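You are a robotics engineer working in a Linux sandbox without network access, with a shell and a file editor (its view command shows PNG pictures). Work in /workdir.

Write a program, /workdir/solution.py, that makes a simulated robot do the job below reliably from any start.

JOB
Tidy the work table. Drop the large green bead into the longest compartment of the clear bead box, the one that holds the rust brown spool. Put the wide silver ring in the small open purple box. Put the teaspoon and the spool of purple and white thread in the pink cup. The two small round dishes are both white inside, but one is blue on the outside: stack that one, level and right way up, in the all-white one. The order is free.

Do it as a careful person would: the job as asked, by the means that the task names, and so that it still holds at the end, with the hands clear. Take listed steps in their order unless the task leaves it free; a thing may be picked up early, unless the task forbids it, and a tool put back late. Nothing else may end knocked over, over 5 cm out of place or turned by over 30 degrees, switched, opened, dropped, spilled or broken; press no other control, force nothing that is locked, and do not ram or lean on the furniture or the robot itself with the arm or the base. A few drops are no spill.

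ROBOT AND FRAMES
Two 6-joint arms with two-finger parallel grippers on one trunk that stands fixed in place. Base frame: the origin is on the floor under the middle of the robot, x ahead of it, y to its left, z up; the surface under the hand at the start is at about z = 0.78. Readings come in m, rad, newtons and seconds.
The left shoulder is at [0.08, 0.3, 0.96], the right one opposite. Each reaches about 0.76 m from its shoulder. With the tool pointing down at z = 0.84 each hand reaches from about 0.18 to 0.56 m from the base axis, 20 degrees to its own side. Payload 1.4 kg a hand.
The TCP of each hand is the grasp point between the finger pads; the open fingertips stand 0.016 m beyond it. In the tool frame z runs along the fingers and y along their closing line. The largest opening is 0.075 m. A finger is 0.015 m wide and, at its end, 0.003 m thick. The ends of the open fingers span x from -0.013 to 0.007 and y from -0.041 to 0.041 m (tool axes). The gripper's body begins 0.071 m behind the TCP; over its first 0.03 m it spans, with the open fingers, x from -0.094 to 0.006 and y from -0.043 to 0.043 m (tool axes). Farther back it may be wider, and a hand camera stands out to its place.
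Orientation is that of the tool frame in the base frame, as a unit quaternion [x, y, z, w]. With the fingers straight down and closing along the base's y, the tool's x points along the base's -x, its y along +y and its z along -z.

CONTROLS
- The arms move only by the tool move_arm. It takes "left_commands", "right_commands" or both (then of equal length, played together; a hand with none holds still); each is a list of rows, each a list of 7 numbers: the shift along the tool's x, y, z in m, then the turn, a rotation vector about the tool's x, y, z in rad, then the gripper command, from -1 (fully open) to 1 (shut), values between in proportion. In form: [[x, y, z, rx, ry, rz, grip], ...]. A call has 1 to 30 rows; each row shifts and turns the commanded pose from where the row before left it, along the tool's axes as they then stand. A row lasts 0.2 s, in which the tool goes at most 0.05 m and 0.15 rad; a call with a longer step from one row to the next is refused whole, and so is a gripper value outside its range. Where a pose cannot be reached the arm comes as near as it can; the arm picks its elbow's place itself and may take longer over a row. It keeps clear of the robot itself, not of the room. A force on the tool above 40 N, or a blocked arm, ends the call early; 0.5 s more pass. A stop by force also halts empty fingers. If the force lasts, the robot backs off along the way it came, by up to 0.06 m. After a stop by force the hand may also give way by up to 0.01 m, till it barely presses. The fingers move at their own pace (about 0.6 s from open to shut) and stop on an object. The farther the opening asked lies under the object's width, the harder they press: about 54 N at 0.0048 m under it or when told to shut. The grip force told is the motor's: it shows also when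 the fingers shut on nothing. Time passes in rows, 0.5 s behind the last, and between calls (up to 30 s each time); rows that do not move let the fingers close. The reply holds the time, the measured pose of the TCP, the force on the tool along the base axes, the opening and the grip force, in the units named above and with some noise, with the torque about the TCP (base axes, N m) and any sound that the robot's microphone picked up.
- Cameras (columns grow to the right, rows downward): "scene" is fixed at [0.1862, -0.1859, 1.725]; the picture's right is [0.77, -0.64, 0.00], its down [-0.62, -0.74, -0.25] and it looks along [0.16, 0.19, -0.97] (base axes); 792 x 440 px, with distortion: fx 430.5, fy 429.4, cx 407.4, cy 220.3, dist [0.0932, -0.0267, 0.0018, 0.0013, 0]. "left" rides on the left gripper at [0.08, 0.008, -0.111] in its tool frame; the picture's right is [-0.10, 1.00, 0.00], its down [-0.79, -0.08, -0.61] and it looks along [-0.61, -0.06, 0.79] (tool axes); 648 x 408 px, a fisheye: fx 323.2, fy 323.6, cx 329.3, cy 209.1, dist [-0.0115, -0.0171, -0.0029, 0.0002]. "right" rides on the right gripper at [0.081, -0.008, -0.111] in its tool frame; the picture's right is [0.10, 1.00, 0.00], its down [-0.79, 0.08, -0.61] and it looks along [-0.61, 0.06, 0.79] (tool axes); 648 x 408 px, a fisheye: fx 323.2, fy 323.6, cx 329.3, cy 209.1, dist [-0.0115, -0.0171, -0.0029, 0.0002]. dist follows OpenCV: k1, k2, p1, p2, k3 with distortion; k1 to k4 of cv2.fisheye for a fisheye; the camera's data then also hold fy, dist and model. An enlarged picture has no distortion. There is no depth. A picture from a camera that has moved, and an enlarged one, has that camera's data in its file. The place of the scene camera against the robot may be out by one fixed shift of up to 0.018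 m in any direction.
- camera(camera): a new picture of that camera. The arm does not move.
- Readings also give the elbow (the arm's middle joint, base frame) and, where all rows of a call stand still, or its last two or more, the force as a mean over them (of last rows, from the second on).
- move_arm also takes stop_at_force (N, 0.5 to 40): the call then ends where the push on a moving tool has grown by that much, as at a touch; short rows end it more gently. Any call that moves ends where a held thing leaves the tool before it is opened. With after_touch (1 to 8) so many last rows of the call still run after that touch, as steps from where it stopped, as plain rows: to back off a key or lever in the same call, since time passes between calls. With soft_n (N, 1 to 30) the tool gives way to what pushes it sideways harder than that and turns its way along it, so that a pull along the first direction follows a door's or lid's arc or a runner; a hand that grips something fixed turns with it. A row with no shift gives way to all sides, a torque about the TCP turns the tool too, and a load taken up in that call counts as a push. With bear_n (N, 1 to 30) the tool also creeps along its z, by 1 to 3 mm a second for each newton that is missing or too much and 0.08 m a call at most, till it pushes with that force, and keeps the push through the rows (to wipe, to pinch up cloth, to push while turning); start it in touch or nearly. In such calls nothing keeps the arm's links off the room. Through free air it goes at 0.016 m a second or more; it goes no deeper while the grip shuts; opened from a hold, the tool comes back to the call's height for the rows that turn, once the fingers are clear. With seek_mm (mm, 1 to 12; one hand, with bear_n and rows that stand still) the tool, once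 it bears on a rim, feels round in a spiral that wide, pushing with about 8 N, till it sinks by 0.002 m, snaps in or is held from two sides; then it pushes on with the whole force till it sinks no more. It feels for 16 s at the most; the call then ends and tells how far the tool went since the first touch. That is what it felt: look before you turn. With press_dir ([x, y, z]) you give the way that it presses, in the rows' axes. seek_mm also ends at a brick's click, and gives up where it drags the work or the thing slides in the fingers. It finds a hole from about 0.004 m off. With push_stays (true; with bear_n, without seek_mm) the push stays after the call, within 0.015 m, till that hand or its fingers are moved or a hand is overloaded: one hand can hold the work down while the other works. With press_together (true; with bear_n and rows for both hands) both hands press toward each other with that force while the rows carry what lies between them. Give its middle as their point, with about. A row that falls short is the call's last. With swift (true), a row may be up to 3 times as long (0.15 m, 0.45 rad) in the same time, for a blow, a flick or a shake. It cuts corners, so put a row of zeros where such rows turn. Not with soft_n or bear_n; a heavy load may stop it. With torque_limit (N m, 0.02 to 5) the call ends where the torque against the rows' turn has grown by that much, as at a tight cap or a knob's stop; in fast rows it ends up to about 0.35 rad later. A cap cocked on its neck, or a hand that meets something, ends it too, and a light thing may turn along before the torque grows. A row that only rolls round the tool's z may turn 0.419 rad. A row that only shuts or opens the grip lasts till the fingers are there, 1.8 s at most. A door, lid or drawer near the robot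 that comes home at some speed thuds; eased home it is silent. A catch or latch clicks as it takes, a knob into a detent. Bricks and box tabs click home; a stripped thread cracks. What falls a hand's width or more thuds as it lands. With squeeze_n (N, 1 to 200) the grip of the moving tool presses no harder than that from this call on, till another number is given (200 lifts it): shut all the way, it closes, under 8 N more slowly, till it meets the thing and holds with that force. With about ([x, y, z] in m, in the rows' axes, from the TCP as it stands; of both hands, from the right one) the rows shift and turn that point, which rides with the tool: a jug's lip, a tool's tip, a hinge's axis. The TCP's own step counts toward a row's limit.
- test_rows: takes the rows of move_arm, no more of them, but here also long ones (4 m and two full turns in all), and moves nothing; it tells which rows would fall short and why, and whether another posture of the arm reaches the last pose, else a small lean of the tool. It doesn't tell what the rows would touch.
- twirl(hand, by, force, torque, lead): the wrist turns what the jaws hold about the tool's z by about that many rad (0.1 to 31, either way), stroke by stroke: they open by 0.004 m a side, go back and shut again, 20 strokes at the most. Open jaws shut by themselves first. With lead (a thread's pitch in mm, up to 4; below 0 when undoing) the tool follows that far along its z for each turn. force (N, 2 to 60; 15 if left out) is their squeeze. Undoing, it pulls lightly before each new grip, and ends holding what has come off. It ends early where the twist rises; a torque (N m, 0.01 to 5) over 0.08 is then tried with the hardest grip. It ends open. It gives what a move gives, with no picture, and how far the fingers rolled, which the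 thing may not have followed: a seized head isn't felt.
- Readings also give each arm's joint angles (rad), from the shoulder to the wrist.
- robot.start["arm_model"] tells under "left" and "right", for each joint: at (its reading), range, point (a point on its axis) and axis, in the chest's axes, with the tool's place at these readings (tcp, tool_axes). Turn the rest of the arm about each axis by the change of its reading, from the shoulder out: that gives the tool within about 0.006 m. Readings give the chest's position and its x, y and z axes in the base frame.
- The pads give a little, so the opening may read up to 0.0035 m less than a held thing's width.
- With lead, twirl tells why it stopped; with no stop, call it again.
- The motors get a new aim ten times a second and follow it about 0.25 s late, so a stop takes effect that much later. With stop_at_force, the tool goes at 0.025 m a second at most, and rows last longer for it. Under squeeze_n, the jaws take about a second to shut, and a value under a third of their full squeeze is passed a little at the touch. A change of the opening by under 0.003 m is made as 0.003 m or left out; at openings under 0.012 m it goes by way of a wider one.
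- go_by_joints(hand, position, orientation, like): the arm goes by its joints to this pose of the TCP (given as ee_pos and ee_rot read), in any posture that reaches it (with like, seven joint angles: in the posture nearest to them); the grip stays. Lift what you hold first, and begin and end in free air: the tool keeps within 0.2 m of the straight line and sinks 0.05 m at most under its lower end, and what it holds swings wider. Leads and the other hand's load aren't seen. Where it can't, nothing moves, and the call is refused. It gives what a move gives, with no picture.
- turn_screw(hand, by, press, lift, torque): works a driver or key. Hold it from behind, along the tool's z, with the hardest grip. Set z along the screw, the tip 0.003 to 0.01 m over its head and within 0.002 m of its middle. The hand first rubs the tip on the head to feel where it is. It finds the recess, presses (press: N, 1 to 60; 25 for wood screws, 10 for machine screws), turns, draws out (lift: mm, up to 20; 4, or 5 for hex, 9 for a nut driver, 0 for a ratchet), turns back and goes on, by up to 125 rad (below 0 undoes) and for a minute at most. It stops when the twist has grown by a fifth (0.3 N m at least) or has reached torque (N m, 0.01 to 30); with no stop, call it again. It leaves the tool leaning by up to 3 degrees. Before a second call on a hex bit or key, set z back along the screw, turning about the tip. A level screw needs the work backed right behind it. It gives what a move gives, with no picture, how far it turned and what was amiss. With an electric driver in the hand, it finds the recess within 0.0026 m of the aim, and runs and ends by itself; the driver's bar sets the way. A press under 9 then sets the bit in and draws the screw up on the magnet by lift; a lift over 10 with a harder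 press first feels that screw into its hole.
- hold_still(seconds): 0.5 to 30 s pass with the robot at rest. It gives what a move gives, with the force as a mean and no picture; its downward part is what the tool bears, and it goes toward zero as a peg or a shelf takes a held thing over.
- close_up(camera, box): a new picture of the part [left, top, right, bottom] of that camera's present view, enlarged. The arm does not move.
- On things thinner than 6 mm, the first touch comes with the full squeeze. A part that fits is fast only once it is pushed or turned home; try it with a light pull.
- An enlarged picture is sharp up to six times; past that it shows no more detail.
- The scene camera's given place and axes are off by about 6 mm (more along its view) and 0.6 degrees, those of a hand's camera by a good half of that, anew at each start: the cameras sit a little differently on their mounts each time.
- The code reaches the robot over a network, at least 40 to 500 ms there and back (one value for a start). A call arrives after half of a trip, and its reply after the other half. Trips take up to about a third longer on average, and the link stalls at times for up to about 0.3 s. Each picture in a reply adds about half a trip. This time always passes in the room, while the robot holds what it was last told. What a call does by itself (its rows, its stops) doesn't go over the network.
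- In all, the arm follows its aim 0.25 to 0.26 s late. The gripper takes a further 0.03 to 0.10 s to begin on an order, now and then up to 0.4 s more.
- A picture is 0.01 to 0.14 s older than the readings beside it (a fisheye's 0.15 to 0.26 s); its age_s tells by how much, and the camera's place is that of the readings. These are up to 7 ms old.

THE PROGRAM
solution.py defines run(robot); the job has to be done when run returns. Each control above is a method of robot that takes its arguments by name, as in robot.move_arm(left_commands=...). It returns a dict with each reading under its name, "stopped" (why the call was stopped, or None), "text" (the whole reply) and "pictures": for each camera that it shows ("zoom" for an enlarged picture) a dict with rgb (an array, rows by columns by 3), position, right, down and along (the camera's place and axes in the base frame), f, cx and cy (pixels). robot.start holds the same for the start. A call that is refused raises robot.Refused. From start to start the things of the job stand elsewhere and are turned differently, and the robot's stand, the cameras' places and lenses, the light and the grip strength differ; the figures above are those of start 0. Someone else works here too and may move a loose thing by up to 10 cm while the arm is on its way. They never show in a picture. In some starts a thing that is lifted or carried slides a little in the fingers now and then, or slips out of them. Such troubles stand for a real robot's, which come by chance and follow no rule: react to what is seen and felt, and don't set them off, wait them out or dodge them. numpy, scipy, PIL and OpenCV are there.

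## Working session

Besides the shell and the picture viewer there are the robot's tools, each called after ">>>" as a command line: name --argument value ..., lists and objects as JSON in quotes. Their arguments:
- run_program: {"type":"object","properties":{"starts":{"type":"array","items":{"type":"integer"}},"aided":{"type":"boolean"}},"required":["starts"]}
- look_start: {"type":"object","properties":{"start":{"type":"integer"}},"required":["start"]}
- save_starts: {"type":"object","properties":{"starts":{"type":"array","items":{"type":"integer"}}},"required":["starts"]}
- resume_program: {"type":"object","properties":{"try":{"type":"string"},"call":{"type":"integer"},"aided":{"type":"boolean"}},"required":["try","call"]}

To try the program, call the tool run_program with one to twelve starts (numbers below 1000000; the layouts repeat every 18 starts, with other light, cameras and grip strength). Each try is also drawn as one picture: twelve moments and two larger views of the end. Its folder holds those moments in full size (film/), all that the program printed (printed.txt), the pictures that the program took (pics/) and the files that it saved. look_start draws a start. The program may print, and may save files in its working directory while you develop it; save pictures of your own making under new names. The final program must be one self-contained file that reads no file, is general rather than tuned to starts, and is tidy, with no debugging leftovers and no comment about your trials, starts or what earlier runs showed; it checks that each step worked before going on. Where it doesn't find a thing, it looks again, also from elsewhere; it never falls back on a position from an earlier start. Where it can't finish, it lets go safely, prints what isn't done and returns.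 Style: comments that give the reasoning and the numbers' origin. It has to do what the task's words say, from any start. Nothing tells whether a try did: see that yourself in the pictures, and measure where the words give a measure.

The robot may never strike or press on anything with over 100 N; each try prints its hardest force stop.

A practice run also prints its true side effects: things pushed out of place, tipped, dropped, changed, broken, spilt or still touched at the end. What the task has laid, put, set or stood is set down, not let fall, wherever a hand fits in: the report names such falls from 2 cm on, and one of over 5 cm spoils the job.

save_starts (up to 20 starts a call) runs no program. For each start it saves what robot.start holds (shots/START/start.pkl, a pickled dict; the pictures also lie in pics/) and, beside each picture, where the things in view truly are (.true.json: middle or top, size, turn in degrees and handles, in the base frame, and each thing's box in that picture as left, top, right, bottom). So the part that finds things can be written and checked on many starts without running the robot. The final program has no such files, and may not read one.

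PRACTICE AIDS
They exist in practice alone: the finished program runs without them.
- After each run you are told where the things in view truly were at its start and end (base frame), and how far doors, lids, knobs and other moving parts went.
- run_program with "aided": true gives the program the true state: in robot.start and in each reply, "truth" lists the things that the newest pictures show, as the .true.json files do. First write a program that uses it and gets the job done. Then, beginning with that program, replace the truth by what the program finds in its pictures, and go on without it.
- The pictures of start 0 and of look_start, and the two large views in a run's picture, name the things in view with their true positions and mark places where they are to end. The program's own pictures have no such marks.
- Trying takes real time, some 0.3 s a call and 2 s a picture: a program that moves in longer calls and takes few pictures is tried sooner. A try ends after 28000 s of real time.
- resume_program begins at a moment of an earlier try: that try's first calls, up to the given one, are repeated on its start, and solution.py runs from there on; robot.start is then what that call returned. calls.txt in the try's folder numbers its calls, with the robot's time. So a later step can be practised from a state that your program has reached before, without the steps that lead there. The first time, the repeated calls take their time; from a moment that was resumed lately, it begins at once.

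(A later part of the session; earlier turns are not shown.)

```bash
cd /workdir && cat src/c_things.py
```

```text
# ------------------------------------------------------------------ the things

def circle(radius, z, count=24):
    return radius * level(np.arange(count) * 2 * np.pi / count) + z * UP


def circles(*profile):
    return np.concatenate([circle(radius, z) for radius, z in profile])


def block_edges(middle, half):
    """Points along a block's edges, which a fisheye shows bent."""
    points = np.stack(grid(*[np.linspace(-1, 1, 5)] * 3), -1)
    return np.unique(middle + half * points[(np.abs(points) == 1).sum(1) >= 2], axis=0)


def lathed(profile, thickness, order=(0, 1, 2)):
    """Distance to a wall of this thickness whose line (radius, z) is turned about the z axis."""
    starts, steps = np.array(profile[:-1]), np.diff(profile, axis=0)

    def distance(points):
        x, y, z = (points[..., k] for k in order)
        r, nearest = np.hypot(x, y), np.inf
        for (r0, z0), (dr, dz) in zip(starts, steps):
            along = np.clip(((r - r0) * dr + (z - z0) * dz) / (dr * dr + dz * dz), 0, 1)
            nearest = np.minimum(nearest, np.hypot(r - r0 - along * dr, z - z0 - along * dz))
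        return nearest - thickness / 2
    return distance


def blocks(*corners):
    """Distance to blocks, each given by its lowest and its highest corner."""
    def distance(points):
        nearest = np.inf
        for low, high in corners:
            beyond = np.maximum(low - points, points - high)
            nearest = np.minimum(nearest, np.linalg.norm(np.maximum(beyond, 0), axis=-1) + np.minimum(beyond.max(-1), 0))
        return nearest
    return distance


class Shape:
    """A kind of thing in its own frame, which has its origin under the thing's middle.

    layers: for each colour the convex parts that show in it. hole: a part that does not.
    distance: of points from the solid thing. period: the turn after which it looks the same.
    unseen: parts that take up room but are not looked for."""

    def __init__(self, layers, distance, period=0.0, hole=None, unseen=()):
        self.layers, self.distance, self.period, self.hole = layers, distance, period, hole
        shown = np.concatenate([part for parts in layers.values() for part in parts])
        self.points = np.concatenate([shown, *unseen])
        self.radius = np.hypot(*shown[:, :2].T).max()
        self.middle = (shown[:, 2].min() + shown[:, 2].max()) / 2 * UP

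    def signed_parts(self, colour):
        return [(1, part) for part in self.layers[colour]] + ([] if self.hole is None else [(-1, self.hole)])


DISH_RADIUS, DISH_HEIGHT = 0.055, 0.024
NESTED = 0.011                      # how much higher one dish stands in the other
DISH_HULL = circles((0.033, 0.0), (DISH_RADIUS, DISH_HEIGHT))
DISH_WALL = lathed([(0.0, 0.003), (0.032, 0.003), (0.0535, 0.0225)], 0.005)
CUP_FLOOR, CUP_HEIGHT, CUP_INSIDE = 0.004, 0.075, (0.0255, 0.039)    # inside radius at floor and rim
CUP_HULL = circles((0.028, 0.0), (0.0415, CUP_HEIGHT))
SPOOL_RADIUS, SPOOL_HALF = 0.019, 0.0455
BOX_FLOOR = 0.003
# The teaspoon's handle as (x, height, half width), and its bowl.
HANDLE = np.array([[-0.070, 0.002, 0.004], [-0.052, 0.002, 0.0047], [-0.010, 0.009, 0.0035], [0.025, 0.0125, 0.0025]])
HANDLE_PARTS = [np.array([[x, side * half, z + up] for x, z, half in HANDLE[k:k + 2] for side in (-1, 1) for up in (-0.001, 0.001)])
                for k in range(3)]
BOWL = np.concatenate([circle(1, 0) * [0.023, 0.0145, 0] + [0.047, 0, 0.012],
                       circle(1, 0, 12) * [0.012, 0.0075, 0] + [0.047, 0, 0.003]])
# The bead box: the long compartment runs along x; its spool lies toward -x.
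CASE_HALF, CASE_HEIGHT, CELL_Y, CELL_HALF = np.array([0.121, 0.086]), 0.038, -0.0215, 0.020
RUST_MIDDLE = np.array([-0.044, CELL_Y, 0.033])

SHAPES = {
    "bead": Shape({"green": [circles((0.0055, 0.0), (0.0085, 0.004), (0.0085, 0.010), (0.0055, 0.014))]},
                  lathed([(0.0, 0.007), (0.002, 0.007)], 0.014)),
    "ring": Shape({"silver": [circles((0.0145, 0.003), (0.013, 0.006))]},
                  lathed([(0.0115, 0.0029), (0.0115, 0.0031)], 0.006), hole=circle(0.009, 0.005)),
    "purple box": Shape({"purple": [block_edges([0, 0, 0.013], [0.043, 0.043, 0.013])]},
                        blocks(([-0.043, -0.043, 0], [0.043, 0.043, BOX_FLOOR]),
                               *[([-0.043, y, 0], [0.043, y + 0.003, 0.026]) for y in (-0.043, 0.04)],
                               *[([x, -0.043, 0], [x + 0.003, 0.043, 0.026]) for x in (-0.043, 0.04)]), np.pi / 2),
    "cup": Shape({"pink": [CUP_HULL]}, lathed([(0.0, 0.0025), (0.027, 0.0025), (0.0405, 0.0735)], 0.003)),
    "fallen cup": Shape({"pink": [(CUP_HULL - CUP_HEIGHT / 2 * UP) @ turn([0, rad(-80), 0]) + 0.034 * UP]}, None, 2 * np.pi),
    "spool": Shape({"spool": [circles((0.012, -SPOOL_HALF), *[(0.0185, x) for x in np.linspace(-0.039, 0.039, 4)],
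                                      (0.012, SPOOL_HALF))[:, [2, 0, 1]] + SPOOL_RADIUS * UP]},
                   lambda p: lathed([(0.013, -0.04), (0.013, 0.04)], 0.012, (1, 2, 0))(p - SPOOL_RADIUS * UP), np.pi),
    # What shows of the spool and the spoon once they stand in the cup.
    "spool's top": Shape({"yellow": [circle(0.013, 0.0)]}, None),
    "spoon's handle": Shape({"silver": HANDLE_PARTS[:2]}, None),
    "spoon": Shape({"silver": [BOWL, *HANDLE_PARTS]},
                   blocks(([-0.07, -0.005, 0], [-0.02, 0.005, 0.008]), ([-0.02, -0.004, 0.005], [0.025, 0.004, 0.014]),
                          ([0.025, -0.0145, 0], [0.07, 0.0145, 0.014])), 2 * np.pi),
    "white dish": Shape({"white": [DISH_HULL]}, DISH_WALL),
    "blue dish": Shape({"white": [circle(DISH_RADIUS, DISH_HEIGHT)]}, DISH_WALL, unseen=[circle(0.033, 0.0)]),
    "dish's outside": Shape({"navy": [DISH_HULL]}, None, hole=circle(DISH_RADIUS, DISH_HEIGHT)),
    "bead box": Shape({"clear": [np.concatenate([block_edges([0, 0, 0], [*CASE_HALF - 0.004, 0]),
                                                 block_edges([0, 0, CASE_HEIGHT], [*CASE_HALF, 0])])],
                       "rust": [block_edges(RUST_MIDDLE, [0.042, 0.015, 0.002])]},
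                      blocks(([*-CASE_HALF, 0], [CASE_HALF[0], CELL_Y - CELL_HALF, CASE_HEIGHT]),
                             ([-CASE_HALF[0], CELL_Y + CELL_HALF, 0], [*CASE_HALF, CASE_HEIGHT]),
                             ([*-CASE_HALF, 0], [0, 0, CASE_HEIGHT]), ([*-CASE_HALF, 0], [*CASE_HALF, 0.002]),
                             ([CASE_HALF[0] - 0.005, -CASE_HALF[1], 0], [*CASE_HALF, CASE_HEIGHT])), 2 * np.pi),
}


class Thing:
    """A thing at a pose: its origin and its axes as columns."""

    def __init__(self, name, position, axes):
        self.name, self.shape, self.position, self.axes = name, SHAPES[name], position, axes
        self.contrast = self.seen = 0.0     # how well it matched, and how much of it was in sight

    def at(self, points):
        return self.position + points @ self.axes.T

    @property
    def middle(self):
        return self.at(self.shape.middle)

    @property
    def match(self):
        """Its contrast, less if only a part shows: a part of a look-alike matches all too easily."""
        return self.contrast * min(1, self.seen / 0.8)

    def own(self, points):
        return (points - self.position) @ self.axes

    def distance(self, points):
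        return self.shape.distance(self.own(points))

    def into(self, tcp, axes):
        """This thing, posed in a tool's axes."""
        return Thing(self.name, (self.position - tcp) @ axes, axes.T @ self.axes)

    def out_of(self, tcp, axes):
        """This thing, posed in a tool's axes, back in the base frame."""
        return Thing(self.name, tcp + axes @ self.position, axes @ self.axes)

    @property
    def level_ways(self):
        return ANY_WAY[[0, 1, 5] if self.shape.period else [0, 1]]

    def moved(self, shift, swing=(0, 0, 0)):
        """This thing shifted, and turned about its middle."""
        axes = turn(swing) @ self.axes
        return Thing(self.name, self.middle + shift - axes @ self.shape.middle, axes)

    def swung(self, pivot, swing):
        return Thing(self.name, pivot + turn(swing) @ (self.position - pivot), turn(swing) @ self.axes)

    def named(self, name):
        """Another shape in this thing's place."""
        return Thing(name, self.position, self.axes)

    def outlines(self, view, colour):
        return [(sign, cv2.convexHull(view.pixels(self.at(part)).astype(np.float32))[:, 0])
                for sign, part in self.shape.signed_parts(colour)]

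    def silhouette(self, view, colour):
        mask = np.zeros(view.clear.shape, np.uint8)
        for sign, outline in self.outlines(view, colour):
            cv2.fillConvexPoly(mask, np.round(outline * 8).astype(np.int32), int(sign > 0), shift=3)
        return mask


def stances(name):
    """The thing over the origin, in each way that it can come to rest."""
    lying = Thing(name, np.zeros(3), np.eye(3))
    return [lying, lying.moved((SPOOL_HALF - SPOOL_RADIUS) * UP, [0, -np.pi / 2, 0])] if name == "spool" else [lying]


def apart(a, b):
    """How far the points of a thing are from where they were, allowing for its symmetry."""
    return cdist(a.at(a.shape.points), b.at(b.shape.points)).min(1).max()


# ------------------------------------------------------------------ finding things

# A thing that is there shows a contrast of 0.55 to 0.95; look-alikes mostly under 0.5, and 0.6 at the most.
FAIR, SURE, CERTAIN = 0.4, 0.55, 0.68
RIM_SEEN = 0.45                     # a dish shows an edge round 0.7 to 0.95 of its rim, less behind the fingers
# The ways a fit may move a thing, each by a first step: shifts, then turns.
ANY_WAY = np.diag([0.003, 0.003, 0.003, 0.05, 0.05, 0.05])


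def sum_inside(row_sums, outline):
    """The sum of an image inside a convex outline, from its running sums along the
    rows (Green's theorem). It changes smoothly with the outline, which a fit needs."""
    closed = np.concatenate([outline, outline[:1]])
    marks = np.concatenate([[0], np.cumsum(np.linalg.norm(np.diff(closed, axis=0), axis=1))])
    at = np.linspace(0, marks[-1], 161)
    x, y = np.interp(at, marks, closed[:, 0]), np.interp(at, marks, closed[:, 1])
    return map_coordinates(row_sums, [(y[1:] + y[:-1]) / 2 + 1, (x[1:] + x[:-1]) / 2 + 0.5],
                           order=1, mode="nearest") @ np.diff(y)


def fit(thing, views, ways, others=()):
    return best_fit([thing], views, ways, others)


def best_fit(guesses, views, ways, others):
    """Move the best of the guesses in the given ways till its outlines best enclose its colours."""
    sums = [(view, colour, np.pad((2 * view.colour(colour) - 1) * view.telling(others), 1).cumsum(1))
            for view in views for colour in guesses[0].shape.layers]

    def match(trial):
        return sum(sign * sum_inside(row_sums, outline) for view, colour, row_sums in sums
                   for sign, outline in trial.outlines(view, colour))

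    def cost(x):    # the first term holds back what the pictures do not tell
        return 0.5 * x @ x - match(thing.moved(*np.split(x @ ways, 2)))

    thing, x = max(guesses, key=match), np.zeros(len(ways))
    for size in (1.5, 0.5):
        x = minimize(cost, x, method="Nelder-Mead", options={
            "initial_simplex": x + size * np.vstack([np.zeros(len(x)), np.eye(len(x))]),
            "xatol": 0.05, "fatol": 1.0, "maxfev": 60 * len(x)}).x
    return judged(thing.moved(*np.split(x @ ways, 2)), views, others)


def judged(thing, views, others=()):
    """Note how much more of its colour lies within the thing's outline than just outside."""
    contrasts = []
    for colour in thing.shape.layers:
        inside, round_it, seen = np.zeros(2), np.zeros(2), [0.0]
        for view in views:
            mask, weight = thing.silhouette(view, colour), view.telling(others)
            band = (cv2.dilate(mask, np.ones((13, 13), np.uint8)) - cv2.dilate(mask, np.ones((3, 3), np.uint8))) * view.clear
            inside += (view.colour(colour) * weight * mask).sum(), (weight * mask).sum()
            round_it += (view.colour(colour) * weight * band).sum(), band.sum()
            area = sum(sign * cv2.contourArea(outline) for sign, outline in thing.outlines(view, colour))
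            seen.append(min(1.0, (weight * mask).sum() / (area + 1)))
        contrasts.append((inside[0] / (inside[1] + 10) - round_it[0] / (round_it[1] + 10), max(seen)))
    thing.contrast, thing.seen = np.mean(contrasts, 0)
    return thing


def best_views(thing, views):
    """The five views that show the most of a thing."""
    points = thing.at(thing.shape.points)[None]
    return sorted(views, key=lambda view: -view.sees(points).mean() ** 2 * view.sharpness(thing.middle))[:5]


def likely_places(stance, views, low, high, ground, others, count=3):
    """Where between the corners low and high a thing may stand so, at the heights that ground
    gives: the best matches of its outline from above with the mean of the views' colours."""
    shape = stance.shape
    step = 0.002 if shape.radius < 0.1 else 0.004
    half = int((shape.radius + 0.012) / step)
    points = plane_points(np.subtract(low, half * step), np.add(high, half * step), step, stance.middle[2])
    points[..., 2] += ground(points)
    maps = {colour: overhead(views, colour, points, others) for colour in shape.layers}
    best, headings, places = -np.inf, 0.0, []
    for heading in np.arange(0, shape.period + 1e-6, 0.006 / shape.radius):
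        score = 0
        for colour in shape.layers:
            mask = np.zeros((2 * half + 1,) * 2, np.uint8)
            for sign, part in shape.signed_parts(colour):
                flat = (stance.at(part) @ turn(heading * UP).T)[:, 1::-1] / step + half
                cv2.fillConvexPoly(mask, cv2.convexHull(np.round(flat * 8).astype(np.int32)), int(sign > 0), shift=3)
            band = cv2.dilate(mask, np.ones((9, 9), np.uint8)) - mask
            score += cv2.matchTemplate(maps[colour], (mask / mask.sum() - band / band.sum()).astype(np.float32), cv2.TM_CCORR)
        best, headings = np.maximum(best, score), np.where(score > best, heading, headings)
    for _ in range(count):
        i, j = np.unravel_index(best.argmax(), best.shape)
        if best[i, j] < 0.1:
            break
        places.append(stance.moved(points[i + half, j + half] - stance.middle, headings[i, j] * UP))
        cv2.circle(best, (int(j), int(i)), int(shape.radius / step), 0, -1)
    return places


def candidates(name, views, low, high, ground, others, least=FAIR):
    """All matches of a thing standing on that ground that have the least contrast given, the best first."""
    found = [fit(guess, best_views(guess, views), guess.level_ways, others)
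             for stance in stances(name) for guess in likely_places(stance, views, low, high, ground, others)]
    return sorted((thing for thing in found if thing.contrast > least and thing.seen > 0.4), key=lambda thing: -thing.contrast)


def rust_in_place(case, views):
    """Whether the bead box has stayed, by its rust brown spool. The box itself has too faint an outline for a view
    or two. From low down the walls hide up to three quarters of the spool, but what shows must be in its place."""
    area = inside = round_about = 0
    for view in views:
        place, rust = case.silhouette(view, "rust") * view.clear, view.colour("rust") * view.clear
        surround = view.covered([case.at(block_edges(RUST_MIDDLE, [0.1, 0.05, 0.002]))])
        area, inside, round_about = area + place.sum(), inside + (rust * place).sum(), round_about + (rust * surround).sum()
    return inside > max(0.15 * area, 0.5 * round_about, 10)


def rim_pixels(view, middle):
    """Going outward from a dish's bright middle, the first steep fall in brightness on each line."""
    spokes = view.pixels(middle) + np.arange(10, 200)[:, None, None] * circle(1, 0, 120)[:, :2]
    light, clear = (cv2.remap(image, spokes.astype(np.float32), None, cv2.INTER_LINEAR)
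                    for image in (view.tint_and_light()[1], view.clear.astype(np.float32)))
    fall = light[:-4] - light[4:]
    edge = (fall[:-1] > 0.1) & (fall[:-1] > fall[1:]) & np.minimum.accumulate(clear > 0.99)[5:]
    return spokes[edge.argmax(0) + 2, np.arange(120)][edge.any(0)]


def fit_rim(dish, views):
    """Fit a dish's place and slant to the edge of its white inside, which stands out against glare and
    grey walls too. Its contrast is then the share of the rim in which such an edge was found."""
    def gaps(x):    # in pixels, from each edge point to the rim
        rim = dish.moved(*np.split(x @ ANY_WAY[:5], 2)).at(circle(DISH_RADIUS - 0.001, DISH_HEIGHT, 90))
        return np.concatenate([
            np.interp(heading_of(found - middle), heading_of(outline), np.hypot(*outline.T), period=2 * np.pi)
            - np.hypot(*(found - middle).T) for view, middle, found in zip(views, middles, edges)
            for outline in [view.pixels(rim) - middle]])

    middles = [view.pixels(dish.at(DISH_HEIGHT * UP)) for view in views]
    edges, x = [rim_pixels(view, dish.at(DISH_HEIGHT * UP)) for view in views], np.zeros(5)
    for noise in (8.0, 3.0, 1.0):
        x = least_squares(lambda x: np.append(softened(gaps(x)[:, None] / noise), 0.6 * x), x, max_nfev=20).x
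    new = dish.moved(*np.split(x @ ANY_WAY[:5], 2))
    new.contrast = (np.abs(gaps(x)) < 1.5).sum() / (120 * len(views))
    return new


class Slab:
    """A level rectangle that things can lie on: it encloses the large patches of its
    colour, or only the one under a thing that stands on it."""

    def __init__(self, colour, views, top, under=None):
        points = plane_points(REACH_LOW, REACH_HIGH, 0.004, top)
        patch = overhead(views, colour, points, [under] if under else []) > 0.5
        near = np.linalg.norm(points - under.position, axis=-1) < under.shape.radius if under else np.ones_like(patch)
        patch = patch | near if under else patch
        _, labels, stats, _ = cv2.connectedComponentsWithStats(
            cv2.morphologyEx(patch.astype(np.uint8), cv2.MORPH_OPEN, np.ones((4, 4), np.uint8)))
        kept = [label for label in np.unique(labels[near]) if label and stats[label, cv2.CC_STAT_AREA] > 300]
        middle, size, angle = cv2.minAreaRect(points[np.isin(labels, kept)][:, :2].astype(np.float32)) if kept else ((0, 0), (0, 0), 0)
        self.middle, self.half, self.axes = np.array([*middle, top]), np.array(size) / 2 + 0.003, turn(rad(angle) * UP)

    def beyond_edges(self, points):
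        return np.abs((points - self.middle) @ self.axes)[..., :2] - self.half

    def beside(self, points):
        """How far points lie outside it."""
        return self.beyond_edges(points).max(-1)
```

```bash
cd /workdir && cat src/d_bench.py
```

```text
# ------------------------------------------------------------------ the bench

# Poses of the left hand as (x, y, z, heading, tilt, roll), in degrees; the right hand takes
# their mirror images. They show the whole reach and turn every joint, 0.18 m over the table.
SURVEY = [(0.40, 0.30, 0.97, 0, 0, 0), (0.42, 0.30, 0.96, 90, 0, 0), (0.29, 0.30, 0.99, 0, 0, 0),
          (0.45, 0.32, 1.02, 10, 20, 0), (0.56, 0.17, 1.02, -10, 35, 0), (0.60, 0.13, 1.00, -20, 40, 90),
          (0.45, 0.10, 1.00, -25, 20, 0), (0.50, 0.08, 1.00, -25, 25, -90), (0.42, 0.14, 0.98, -100, 22, 0),
          (0.38, 0.28, 0.96, -110, 0, 0), (0.27, 0.12, 0.99, -25, 0, 0)]
PARKED = (0.25, 0.52, 0.98, 40, 0, 0)
# The beam that carries the arms, their feet and the camera's pole, with the margin that the robot keeps.
TRUNK = blocks(([-0.2, -0.44, 0.7], [0.16, 0.44, 0.885]), ([0.0, -0.04, 0.8], [0.13, 0.04, 1.8]),
               *[([-0.02, y - 0.06, 0.8], [0.13, y + 0.06, 1.0]) for y in (-0.3, 0.3)])
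CAMERA_SEAT = np.array([0.08, 0.0, -0.111])
VOXEL, CLUTTER_HEIGHT = 0.01, 0.13
STRAYING = 0.125                    # a thing may be moved by 0.1 m, and its place is not known exactly


def posture(arm, x, y, z, heading, tilt, roll):
    """The true angles at which the arm reads this pose, mirrored for the right arm."""
    axes = tool_axes(rad(arm.sign * heading), rad(tilt), rad(arm.sign * roll))
    return arm.kin.solve(np.array([x, arm.sign * y, z]) + arm.kin.shift, axes) + arm.zeros


def in_base(tcps, axes, points):
    """Points given in tool axes, for each of many poses."""
    return tcps[:, None] + points @ np.swapaxes(axes, 1, 2)


def arm_balls(arm, postures):
    """Middles and radii of balls that fill the hand behind its fingers, and the links."""
    elbow, wrist, hub, tcps, axes = arm.kin.chain(postures)
    links = [hub, (hub + wrist) / 2] + [wrist + part * (elbow - wrist) for part in np.linspace(0, 1, 6)]
    return (np.concatenate([in_base(tcps, axes, HAND_BALLS[:, :3]), np.stack(links, 1)], 1),
            np.append(HAND_BALLS[:, 3], [0.045] * len(links)))


def claimed_balls(arm):
    """Balls that fill an arm with its fingers, where it is and where it is about to go."""
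    postures = np.array([arm.angles, *arm.ahead[::2]])
    balls, radii = arm_balls(arm, postures)
    fingers = in_base(*arm.kin.pose(postures), np.array([[0.0, 0.0, 0.0], [-0.02, 0.0, -0.04]]))
    return np.concatenate([balls, fingers], 1).reshape(-1, 3), np.tile(np.append(radii, [0.04, 0.05]), len(postures))


def both_fingers(opening):
    depths = np.array([TIP, 0.01, 0.003, -0.005, -0.013, -0.024, -0.035, -0.048, -0.06])
    return np.concatenate([finger_points(opening, side, depths) for side in (-1, 1)])


class Bench:
    """The two arms and what they know of the table."""

    def __init__(self, robot):
        readings = dict(robot.start)
        self.arms = [Arm(robot, name, readings) for name in ("left", "right")]
        self.things = {}            # what stands on the table, by name
        self.inside = {}            # for each thing that lies in its goal, the goal's name
        self.laid_anew = set()      # the names of those that were taken and laid down again
        self.hard_to_see = None     # the name of one that was just missed though it was there
        self.mat = self.scale = None    # the slabs; the scale is the one under a raised dish
        self.clutter = None         # distance to all else, on a grid
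        self.first_views, self.first_things = [], []    # the table as it was found

    def other(self, arm):
        return self.arms[arm is self.arms[0]]

    def besides(self, *names):
        """All known things but these, with what the hands hold."""
        held = [arm.carried() for arm in self.arms if arm.held]
        return [thing for thing in [*self.things.values(), *held] if thing.name not in names]

    def ground(self, points):
        """The height of what a thing would lie on at these points."""
        height = np.full(points.shape[:-1], TABLE)
        for slab in filter(None, (self.mat, self.scale)):
            height[slab.beside(points) < 0] = slab.middle[2]
        return height

    def surely_table(self, points):
        """Whether points lie between the mat and the things as they first stood. The table's
        edges are hard to tell from the wooden floor, but they cannot run there."""
        corners = self.mat.middle + block_edges(0, [*self.mat.half, 0]) @ self.mat.axes.T
        edges = ConvexHull(np.concatenate([corners, *[thing.at(thing.shape.points) for thing in self.first_things]])[:, :2]).equations
        return (points[..., :2] @ edges[:, :2].T + edges[:, 2]).max(-1) < 0

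    def update(self, thing):
        """Note a thing's new place; what lies in it has gone along."""
        for name, goal in self.inside.items():
            if goal == thing.name:
                self.things[name] = self.things[name].moved(thing.position - self.things[goal].position)
        self.things[thing.name] = thing

    # ---- the first look round

    def survey(self):
        views = []
        for arm in self.arms:
            tcp = arm.pose[0]
            arm.slide(np.array([tcp[0], tcp[1], max(tcp[2], 0.96)]), speed=0.15)
        for arm in self.arms:
            for pose in SURVEY:
                with contextlib.suppress(Setback):      # a view from where it got to serves as well
                    arm.follow(joint_path(arm.intended, posture(arm, *pose)))
                views.append(arm.look())
            arm.follow(joint_path(arm.intended, posture(arm, *PARKED)))
        if calibrate(self.arms, views) < 300:
            print("Little of the table's grain could be matched; the arms may be some millimetres out.")
        self.take_stock(views)

    def take_stock(self, views):
        self.mat = Slab("mat", views, MAT)
        self.arms[0].grain = self.arms[1].grain = Grain(views, self.mat)
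        for name in ("cup", "purple box", "bead box", "bead", "spool"):
            self.search(name, views, FAIR)
        self.tell_dishes_apart(views)
        for name in ("spoon", "ring"):      # bare metal last, when its look-alikes are known
            self.search(name, views, FAIR)
        self.map_clutter(views)
        self.first_views, self.first_things = views, list(self.things.values())
        for view in views:
            view.classes.clear()            # they fill much memory and are seldom needed again

    def search(self, name, views, least, round_about=None):
        """Look in these views for a thing with the least contrast given, all over the
        table or as far as it may have strayed from a point. True if it was found."""
        low, high = (REACH_LOW, REACH_HIGH) if round_about is None else (round_about[:2] - STRAYING, round_about[:2] + STRAYING)
        if name == "blue dish":
            guesses = likely_places(stances(name)[0], views, low, high, self.ground, self.besides(name))
            if "white dish" in self.things:     # it may have slipped and lie partly on that
                guesses += [Thing(name, point, np.eye(3)) for point in self.things["white dish"].at(circle(0.03, NESTED, 6))]
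            return self.search_dish(views, guesses)
        for thing in candidates(name, views, low, high, self.ground, self.besides(name)):
            if thing.match > max(least, CERTAIN) or thing.match > least and not self.was_always_there(thing):
                self.update(thing)
                return True
        return False

    def search_dish(self, views, guesses):
        """Look for the blue dish by its rim, which also tells how high and how slanting it lies."""
        white = self.things.get("white dish")
        for rim in sorted((fit_rim(guess, best_views(guess, views)[:2]) for guess in guesses), key=lambda rim: -rim.contrast):
            if rim.contrast > RIM_SEEN and (white is None or np.linalg.norm(rim.position - white.position) > 0.007):
                if judged(rim, views).contrast > 0.25:
                    self.update(rim)
                    return True
        return False

    def was_always_there(self, thing):
        """Whether the first views show something else like a thing in its place: then it may be a look-alike."""
        if any(first.name == thing.name and apart(first, thing) < 0.02 for first in self.first_things):
            return False
        return judged(thing.moved(0), best_views(thing, self.first_views), self.first_things).contrast > 0.25

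    def tell_dishes_apart(self, views):
        """Find the two white rims, at whatever height, and see which has a blue wall under it."""
        others, rims = self.besides("white dish", "blue dish"), []
        for guess in likely_places(stances("blue dish")[0], views, REACH_LOW, REACH_HIGH, lambda points: TABLE + 0.015, others, 5):
            rim = fit(guess, best_views(guess, views), ANY_WAY[:3], others)
            if rim.contrast > FAIR and abs(rim.position[2] - TABLE - 0.02) < 0.04:
                rims.append(rim)
        for rim in sorted(rims, key=lambda rim: -rim.contrast)[:2]:
            whole, shares = rim.named("white dish"), np.zeros(2)
            for view in views:
                wall = cv2.erode(whole.silhouette(view, "white") & ~rim.silhouette(view, "white") & view.clear,
                                 np.ones((3, 3), np.uint8))
                shares += (view.colour("navy") * wall).sum(), (view.colour("white") * wall).sum()
            dish = rim if shares[0] > shares[1] else whole
            if dish.name not in self.things:
                if dish.position[2] > TABLE + 0.012 and self.scale is None:
                    self.scale = Slab("black", views, dish.position[2], dish)
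                dish.position[2] = self.ground(dish.position)
                self.things[dish.name] = fit(dish, best_views(dish, views), dish.level_ways, others)

    def map_clutter(self, views):
        """Space is free where a view sees through it to the table or to a known thing.
        All other space counts as taken, up to the height of the tallest clutter."""
        level_points = plane_points(REACH_LOW, REACH_HIGH, VOXEL, TABLE)
        layers = np.arange(0, CLUTTER_HEIGHT + 0.05, VOXEL)
        points = (level_points[:, :, None] + layers[:, None] * UP).reshape(len(level_points), -1, 3)
        free = np.zeros(points.shape[:2])
        for view in views:
            bare = np.maximum(view.colour("wood") + view.colour("mat"), 0)
            for thing in self.things.values():
                for colour in thing.shape.layers:
                    bare = np.maximum(bare, cv2.dilate(thing.silhouette(view, colour), np.ones((7, 7), np.uint8)))
            if self.scale is not None:
                bare = np.maximum(bare, view.covered([self.scale.middle + block_edges(0, [*self.scale.half, 0]) @ self.scale.axes.T]))
            # Closing takes out studs, seams and the fringes between colours.
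            bare = cv2.morphologyEx(bare, cv2.MORPH_CLOSE, np.ones((7, 7), np.uint8)) * view.clear
            free += view.sample(bare, points) > 0.7
        free = (free > 0).reshape(*level_points.shape[:2], -1) | (layers > CLUTTER_HEIGHT)
        taken = ~np.maximum.accumulate(free, axis=2)        # nothing floats
        taken[:, :, :2] = False                             # papers and the like are no obstacle to the hand's bulk
        self.clutter = distance_transform_edt(~taken) * VOXEL - VOXEL / 2

    # ---- keeping clear

    def distance(self, points, skip=(), give=0.0):
        """From points to the nearest thing or clutter, or to the table and the scale, which count
        as lower by give. Farther than 0.05 m is not told apart."""
        nearest = np.minimum(points[..., 2] + give - TABLE, 0.1)
        if self.scale is not None:
            above = points[..., 2] - self.scale.middle[2]
            # Its tare key, which no finger may touch, is 18 mm across and sits 22 mm from both edges in one of its corners.
            off_key = np.linalg.norm(self.scale.beyond_edges(points) + 0.022, axis=-1) - 0.017
            nearest = np.min([nearest, np.maximum(above + give, self.scale.beside(points)), np.maximum(above - 0.004, off_key)], 0)
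        low = points[..., 2] < TABLE + CLUTTER_HEIGHT + 0.07
        points = points[low]
        some = map_coordinates(self.clutter, ((points - [*REACH_LOW, TABLE]) / VOXEL).T, order=1, mode="nearest")
        for thing in self.things.values():
            if thing.name not in skip:
                near = ((points - thing.middle) ** 2).sum(1) < (thing.shape.radius + 0.07) ** 2
                some[near] = np.minimum(some[near], thing.distance(points[near]))
        nearest[low] = np.minimum(nearest[low], some)
        return nearest

    def clearances(self, arm, postures, opening, skip=()):
        """For each posture the room round the fingers (which may just touch the table), and round the rest."""
        tcps, axes = arm.kin.pose(postures)
        fingers = self.distance(in_base(tcps, axes, both_fingers(opening)), skip, 0.01).min(1)
        balls, radii = arm_balls(arm, postures)
        room = self.distance(balls, skip)
        room[:, :len(HAND_BALLS)] = np.minimum(room, TRUNK(balls))[:, :len(HAND_BALLS)]
        theirs, their_radii = claimed_balls(self.other(arm))
        apart = (cdist(balls.reshape(-1, 3), theirs) - their_radii).min(1).reshape(room.shape) - 0.04
        fingers_apart = (cdist(tcps, theirs) - their_radii).min(1) - 0.05
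        return fingers, np.minimum((np.minimum(room, apart) - radii).min(1), fingers_apart)

    def load_clearance(self, arm, held, postures, skip=()):
        points = in_base(*arm.kin.pose(postures), held.at(held.shape.points))
        return self.distance(points, skip).min(1)

    def shortfall(self, arm, path):
        """By how much a path comes nearer to anything than it should."""
        tcps = arm.kin.pose(path)[0]
        # An empty hand passes 0.1 m over the table, and so over whatever may have been moved unseen.
        below = self.load_clearance(arm, arm.held, path) if arm.held else tcps[:, 2] - TIP - TABLE - 0.075
        room = np.array([*self.clearances(arm, path, arm.opening), below])
        # The soft arm cuts corners by a centimetre or two; the ends have the room they have.
        way = np.cumsum(np.linalg.norm(np.diff(tcps, axis=0, prepend=tcps[:1]), axis=1))
        wanted = np.minimum(0.025, np.minimum(room[:, :1] + 0.2 * way, room[:, -1:] + 0.2 * (way[-1] - way)) - 0.003)
        return max(0.0, (wanted - room).max())

    def travel(self, arm, goal, onward=()):
        """Go to a posture by the lowest way that keeps well clear of everything, provided
        that the robot would also go on through the postures onward. False if there is none."""
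        def raised(q, part):        # toward a posture with the hand 0.27 m over the table
            return q + part * (np.array([q[0], 0.35, 1.15, 1.1, q[4], q[5]]) - q)

        def drawn_in(q):            # the same nearer to the shoulder, where it passes the other arm
            return np.array([q[0], -0.1, 1.0, 1.2, np.pi / 2, q[5]])

        arm.come_out()
        start = arm.intended
        ways = [[start, raised(start, first), raised(goal, second), goal] for first, second in
                [(0, 0), (0.2, 0.2), (0.5, 0.1), (0.1, 0.5), (0.5, 0.5), (1, 0.4), (0.4, 1), (1, 1)]]
        ways.append([start, raised(start, 0.6), drawn_in(start), drawn_in(goal), raised(goal, 0.6), goal])
        paths = [np.concatenate([joint_path(a, b) for a, b in zip(stops, stops[1:])]) for stops in ways]
        for shortfall, k in sorted((self.shortfall(arm, path), k) for k, path in enumerate(paths)):
            marks = paths[k][np.linspace(0, len(paths[k]) - 1, 19).astype(int)]
            if shortfall < 0.015 and arm.allows(np.array([*marks, *onward])):
                arm.follow(paths[k], 0.15 if arm.held else 0.22)
                arm.ahead = list(onward)
                return True
        arm.shunned.append((goal, np.inf))
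        return False

    def park(self, *arms):
        """Take these arms out of the way; the other one goes first if it bars the way."""
        def parked(arm):
            goal = posture(arm, *PARKED)
            return np.abs(arm.intended - goal).max() < 0.05 or self.travel(arm, goal)

        for arm in arms:
            if not (parked(arm) or parked(self.other(arm)) and parked(arm)):
                arm.slide(arm.pose[0] + 0.04 * UP)
                if not parked(arm):
                    raise Setback(f"the {arm.name} arm finds no clear way back")

    # ---- looking again

    @property
    def free_to_look(self):
        """The arms that hold nothing, or nothing that hides much."""
        return [arm for arm in self.arms if not arm.held or arm.held.shape.radius < 0.02]

    def viewpoint(self, arm, point, elevation, not_along=()):
        """Score and posture for a look at a point from about this elevation, past the
        other hand, and from another side than the directions not_along."""
        heading, tilt, roll, aside, far = grid(
            rad(np.arange(-180, 180, 20)), rad([0, 12, 25, 38, 50]), rad(np.arange(-180, 180, 30)), [-0.4, 0, 0.4], [0.22, 0.3])
        axes = tool_axes(heading, tilt, roll)
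        # Some 18 degrees under the picture's top edge the point is clear of the fingers.
        ray = apply(axes, unit(np.stack([np.full_like(aside, -0.33), aside, np.ones_like(aside)], -1)))
        postures = arm.kin.solve(point - far[:, None] * ray - axes @ CAMERA_SEAT, axes)
        score = -10 * np.abs(np.arcsin(-ray[:, 2]) - elevation) - 15 * far - 2 * np.abs(aside)
        for direction in not_along:
            score -= 8 * np.maximum(unit(ray[:, :2]) @ unit(direction[:2] + 1e-9), 0) ** 2
        score -= 0.5 * np.nan_to_num(np.abs(postures - arm.intended)).max(1) + arm.dislike(postures)
        balls, radii = arm_balls(self.other(arm), self.other(arm).angles[None])
        between = np.clip(ray @ (point - balls[0]).T, 0, far[:, None])
        score -= 10 * (np.linalg.norm(point - between[..., None] * ray[:, None] - balls, axis=-1) < radii + 0.025).any(1)
        best = np.flatnonzero((arm.slack(postures) > 0.12) & np.isfinite(score))
        best = best[np.argsort(-score[best])[:600]]
        if len(best):
            fingers, rest = self.clearances(arm, postures[best], arm.opening)
            best = best[(fingers > 0.035) & (rest > 0.025) & (arm.kin.pose(postures[best])[0][:, 2] > TABLE + 0.11)]
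        return (score[best[0]], postures[best[0]]) if len(best) else (-np.inf, None)

    def look(self, arm):
        """A view without the pixels that the other hand's fingers may hide."""
        view, other = arm.look(), self.other(arm)
        tcp, axes = other.pose
        if np.linalg.norm(tcp - view.position) < 0.4 and view.sees(tcp[None, None]):
            view.clear &= ~view.covered([tcp + part @ axes.T for part in finger_slices(other.opening)])
        return view

    def look_at(self, point, elevation, arms, not_along=()):
        """A view of a point by the better placed of these arms, in a list; empty if none can get there."""
        for _ in range(4):
            plans = [(*self.viewpoint(arm, point, elevation, not_along), arm) for arm in arms]
            _, goal, arm = max(plans, key=lambda plan: plan[0])
            if goal is not None and self.travel(arm, goal):
                return [self.look(arm)]
        return []

    def look_round(self, point, elevations):
        """Views of a point by the free hands, each from another side. From the second on, yields all so far."""
        views = []
        for elevation in elevations:
            sides = [point - view.position for view in views[-2:] if np.linalg.norm((point - view.position)[:2]) > 0.08]
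            views = views + self.look_at(point, elevation, self.free_to_look, sides)
            if len(views) > 1:
                yield views

    def follow_up(self, name, views):
        """Bring a thing's place up to date from fresh views. False if they do not show it."""
        old = self.things[name]
        if name == "bead box":
            return rust_in_place(old, views)
        if name == "blue dish":
            return self.search_dish(views, [old]) or self.search(name, views, SURE, old.position)
        new = fit(old, views, old.level_ways, self.besides(name))
        if new.seen < 0.7:          # a part of it, such as the spoon's bowl, does not tell how it is turned
            new = fit(old, views, ANY_WAY[:2], self.besides(name))
        stayed = new.contrast > 0.25 and apart(old, new) < 0.005
        if new.seen > 0.4 and new.contrast > (FAIR if stayed else SURE):
            self.update(new)
            return True
        return stayed and new.seen > 0.15 or self.search(name, views, SURE, old.position)

    def in_sight(self, name, views):
        """Whether a hand that has come to a thing may go on. If its views do not show the thing, that is
        looked for and the hand has to come anew; found where it was, it is just hard to see from there."""
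        old, hard_to_see, self.hard_to_see = self.things[name], self.hard_to_see, None
        if self.follow_up(name, views) or name == hard_to_see:
            return True
        if not self.find_again(name):
            raise Setback(f"the {name} is nowhere to be seen")
        if apart(old, self.things[name]) < 0.02:
            self.hard_to_see = name
        return False

    def notice_changes(self, views):
        """Look about for the nearby things that these views do not show where they were."""
        hidden = {"bead box", *self.inside, self.inside.get("blue dish")}
        for name, thing in list(self.things.items()):
            if name not in hidden and max(view.sharpness(thing.middle) for view in views) > 0.3:
                if judged(thing, views, self.besides(name)).contrast < 0.3:
                    self.search(name, views, CERTAIN, thing.position)

    def cup_has_fallen(self):
        """Whether looks from two sides show the cup on its side: that shape then matches better, by 0.1 to 0.3."""
        last, best = self.things["cup"].position, {"cup": 0.0, "fallen cup": 0.0}
        for views, name in itertools.product(self.look_round(last, (1.4, 1.0)), best):
            for thing in candidates(name, views, last[:2] - STRAYING, last[:2] + STRAYING, self.ground, self.besides("cup")):
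                best[name] = max(best[name], thing.match)
        return best["fallen cup"] > max(best["cup"] + 0.05, CERTAIN)

    def find_again(self, name):
        """Look for a thing from above where it was last, then from elsewhere, then all over the table."""
        self.park(*self.arms)
        views = []
        if name in self.things:
            last = self.things[name].middle
            last[2] = self.ground(last)
            for views in self.look_round(last, (1.4, 1.0, 1.0)):
                if (len(views) > 2 or name != "bead box") and self.search(name, views, 0.5, last):
                    return True
        for arm in self.free_to_look:
            self.park(self.other(arm))
            views += [self.look(arm) for pose in SURVEY[2::2] if self.travel(arm, posture(arm, *pose))]
            if views and self.search(name, views, 0.5):
                return True
        return False
```

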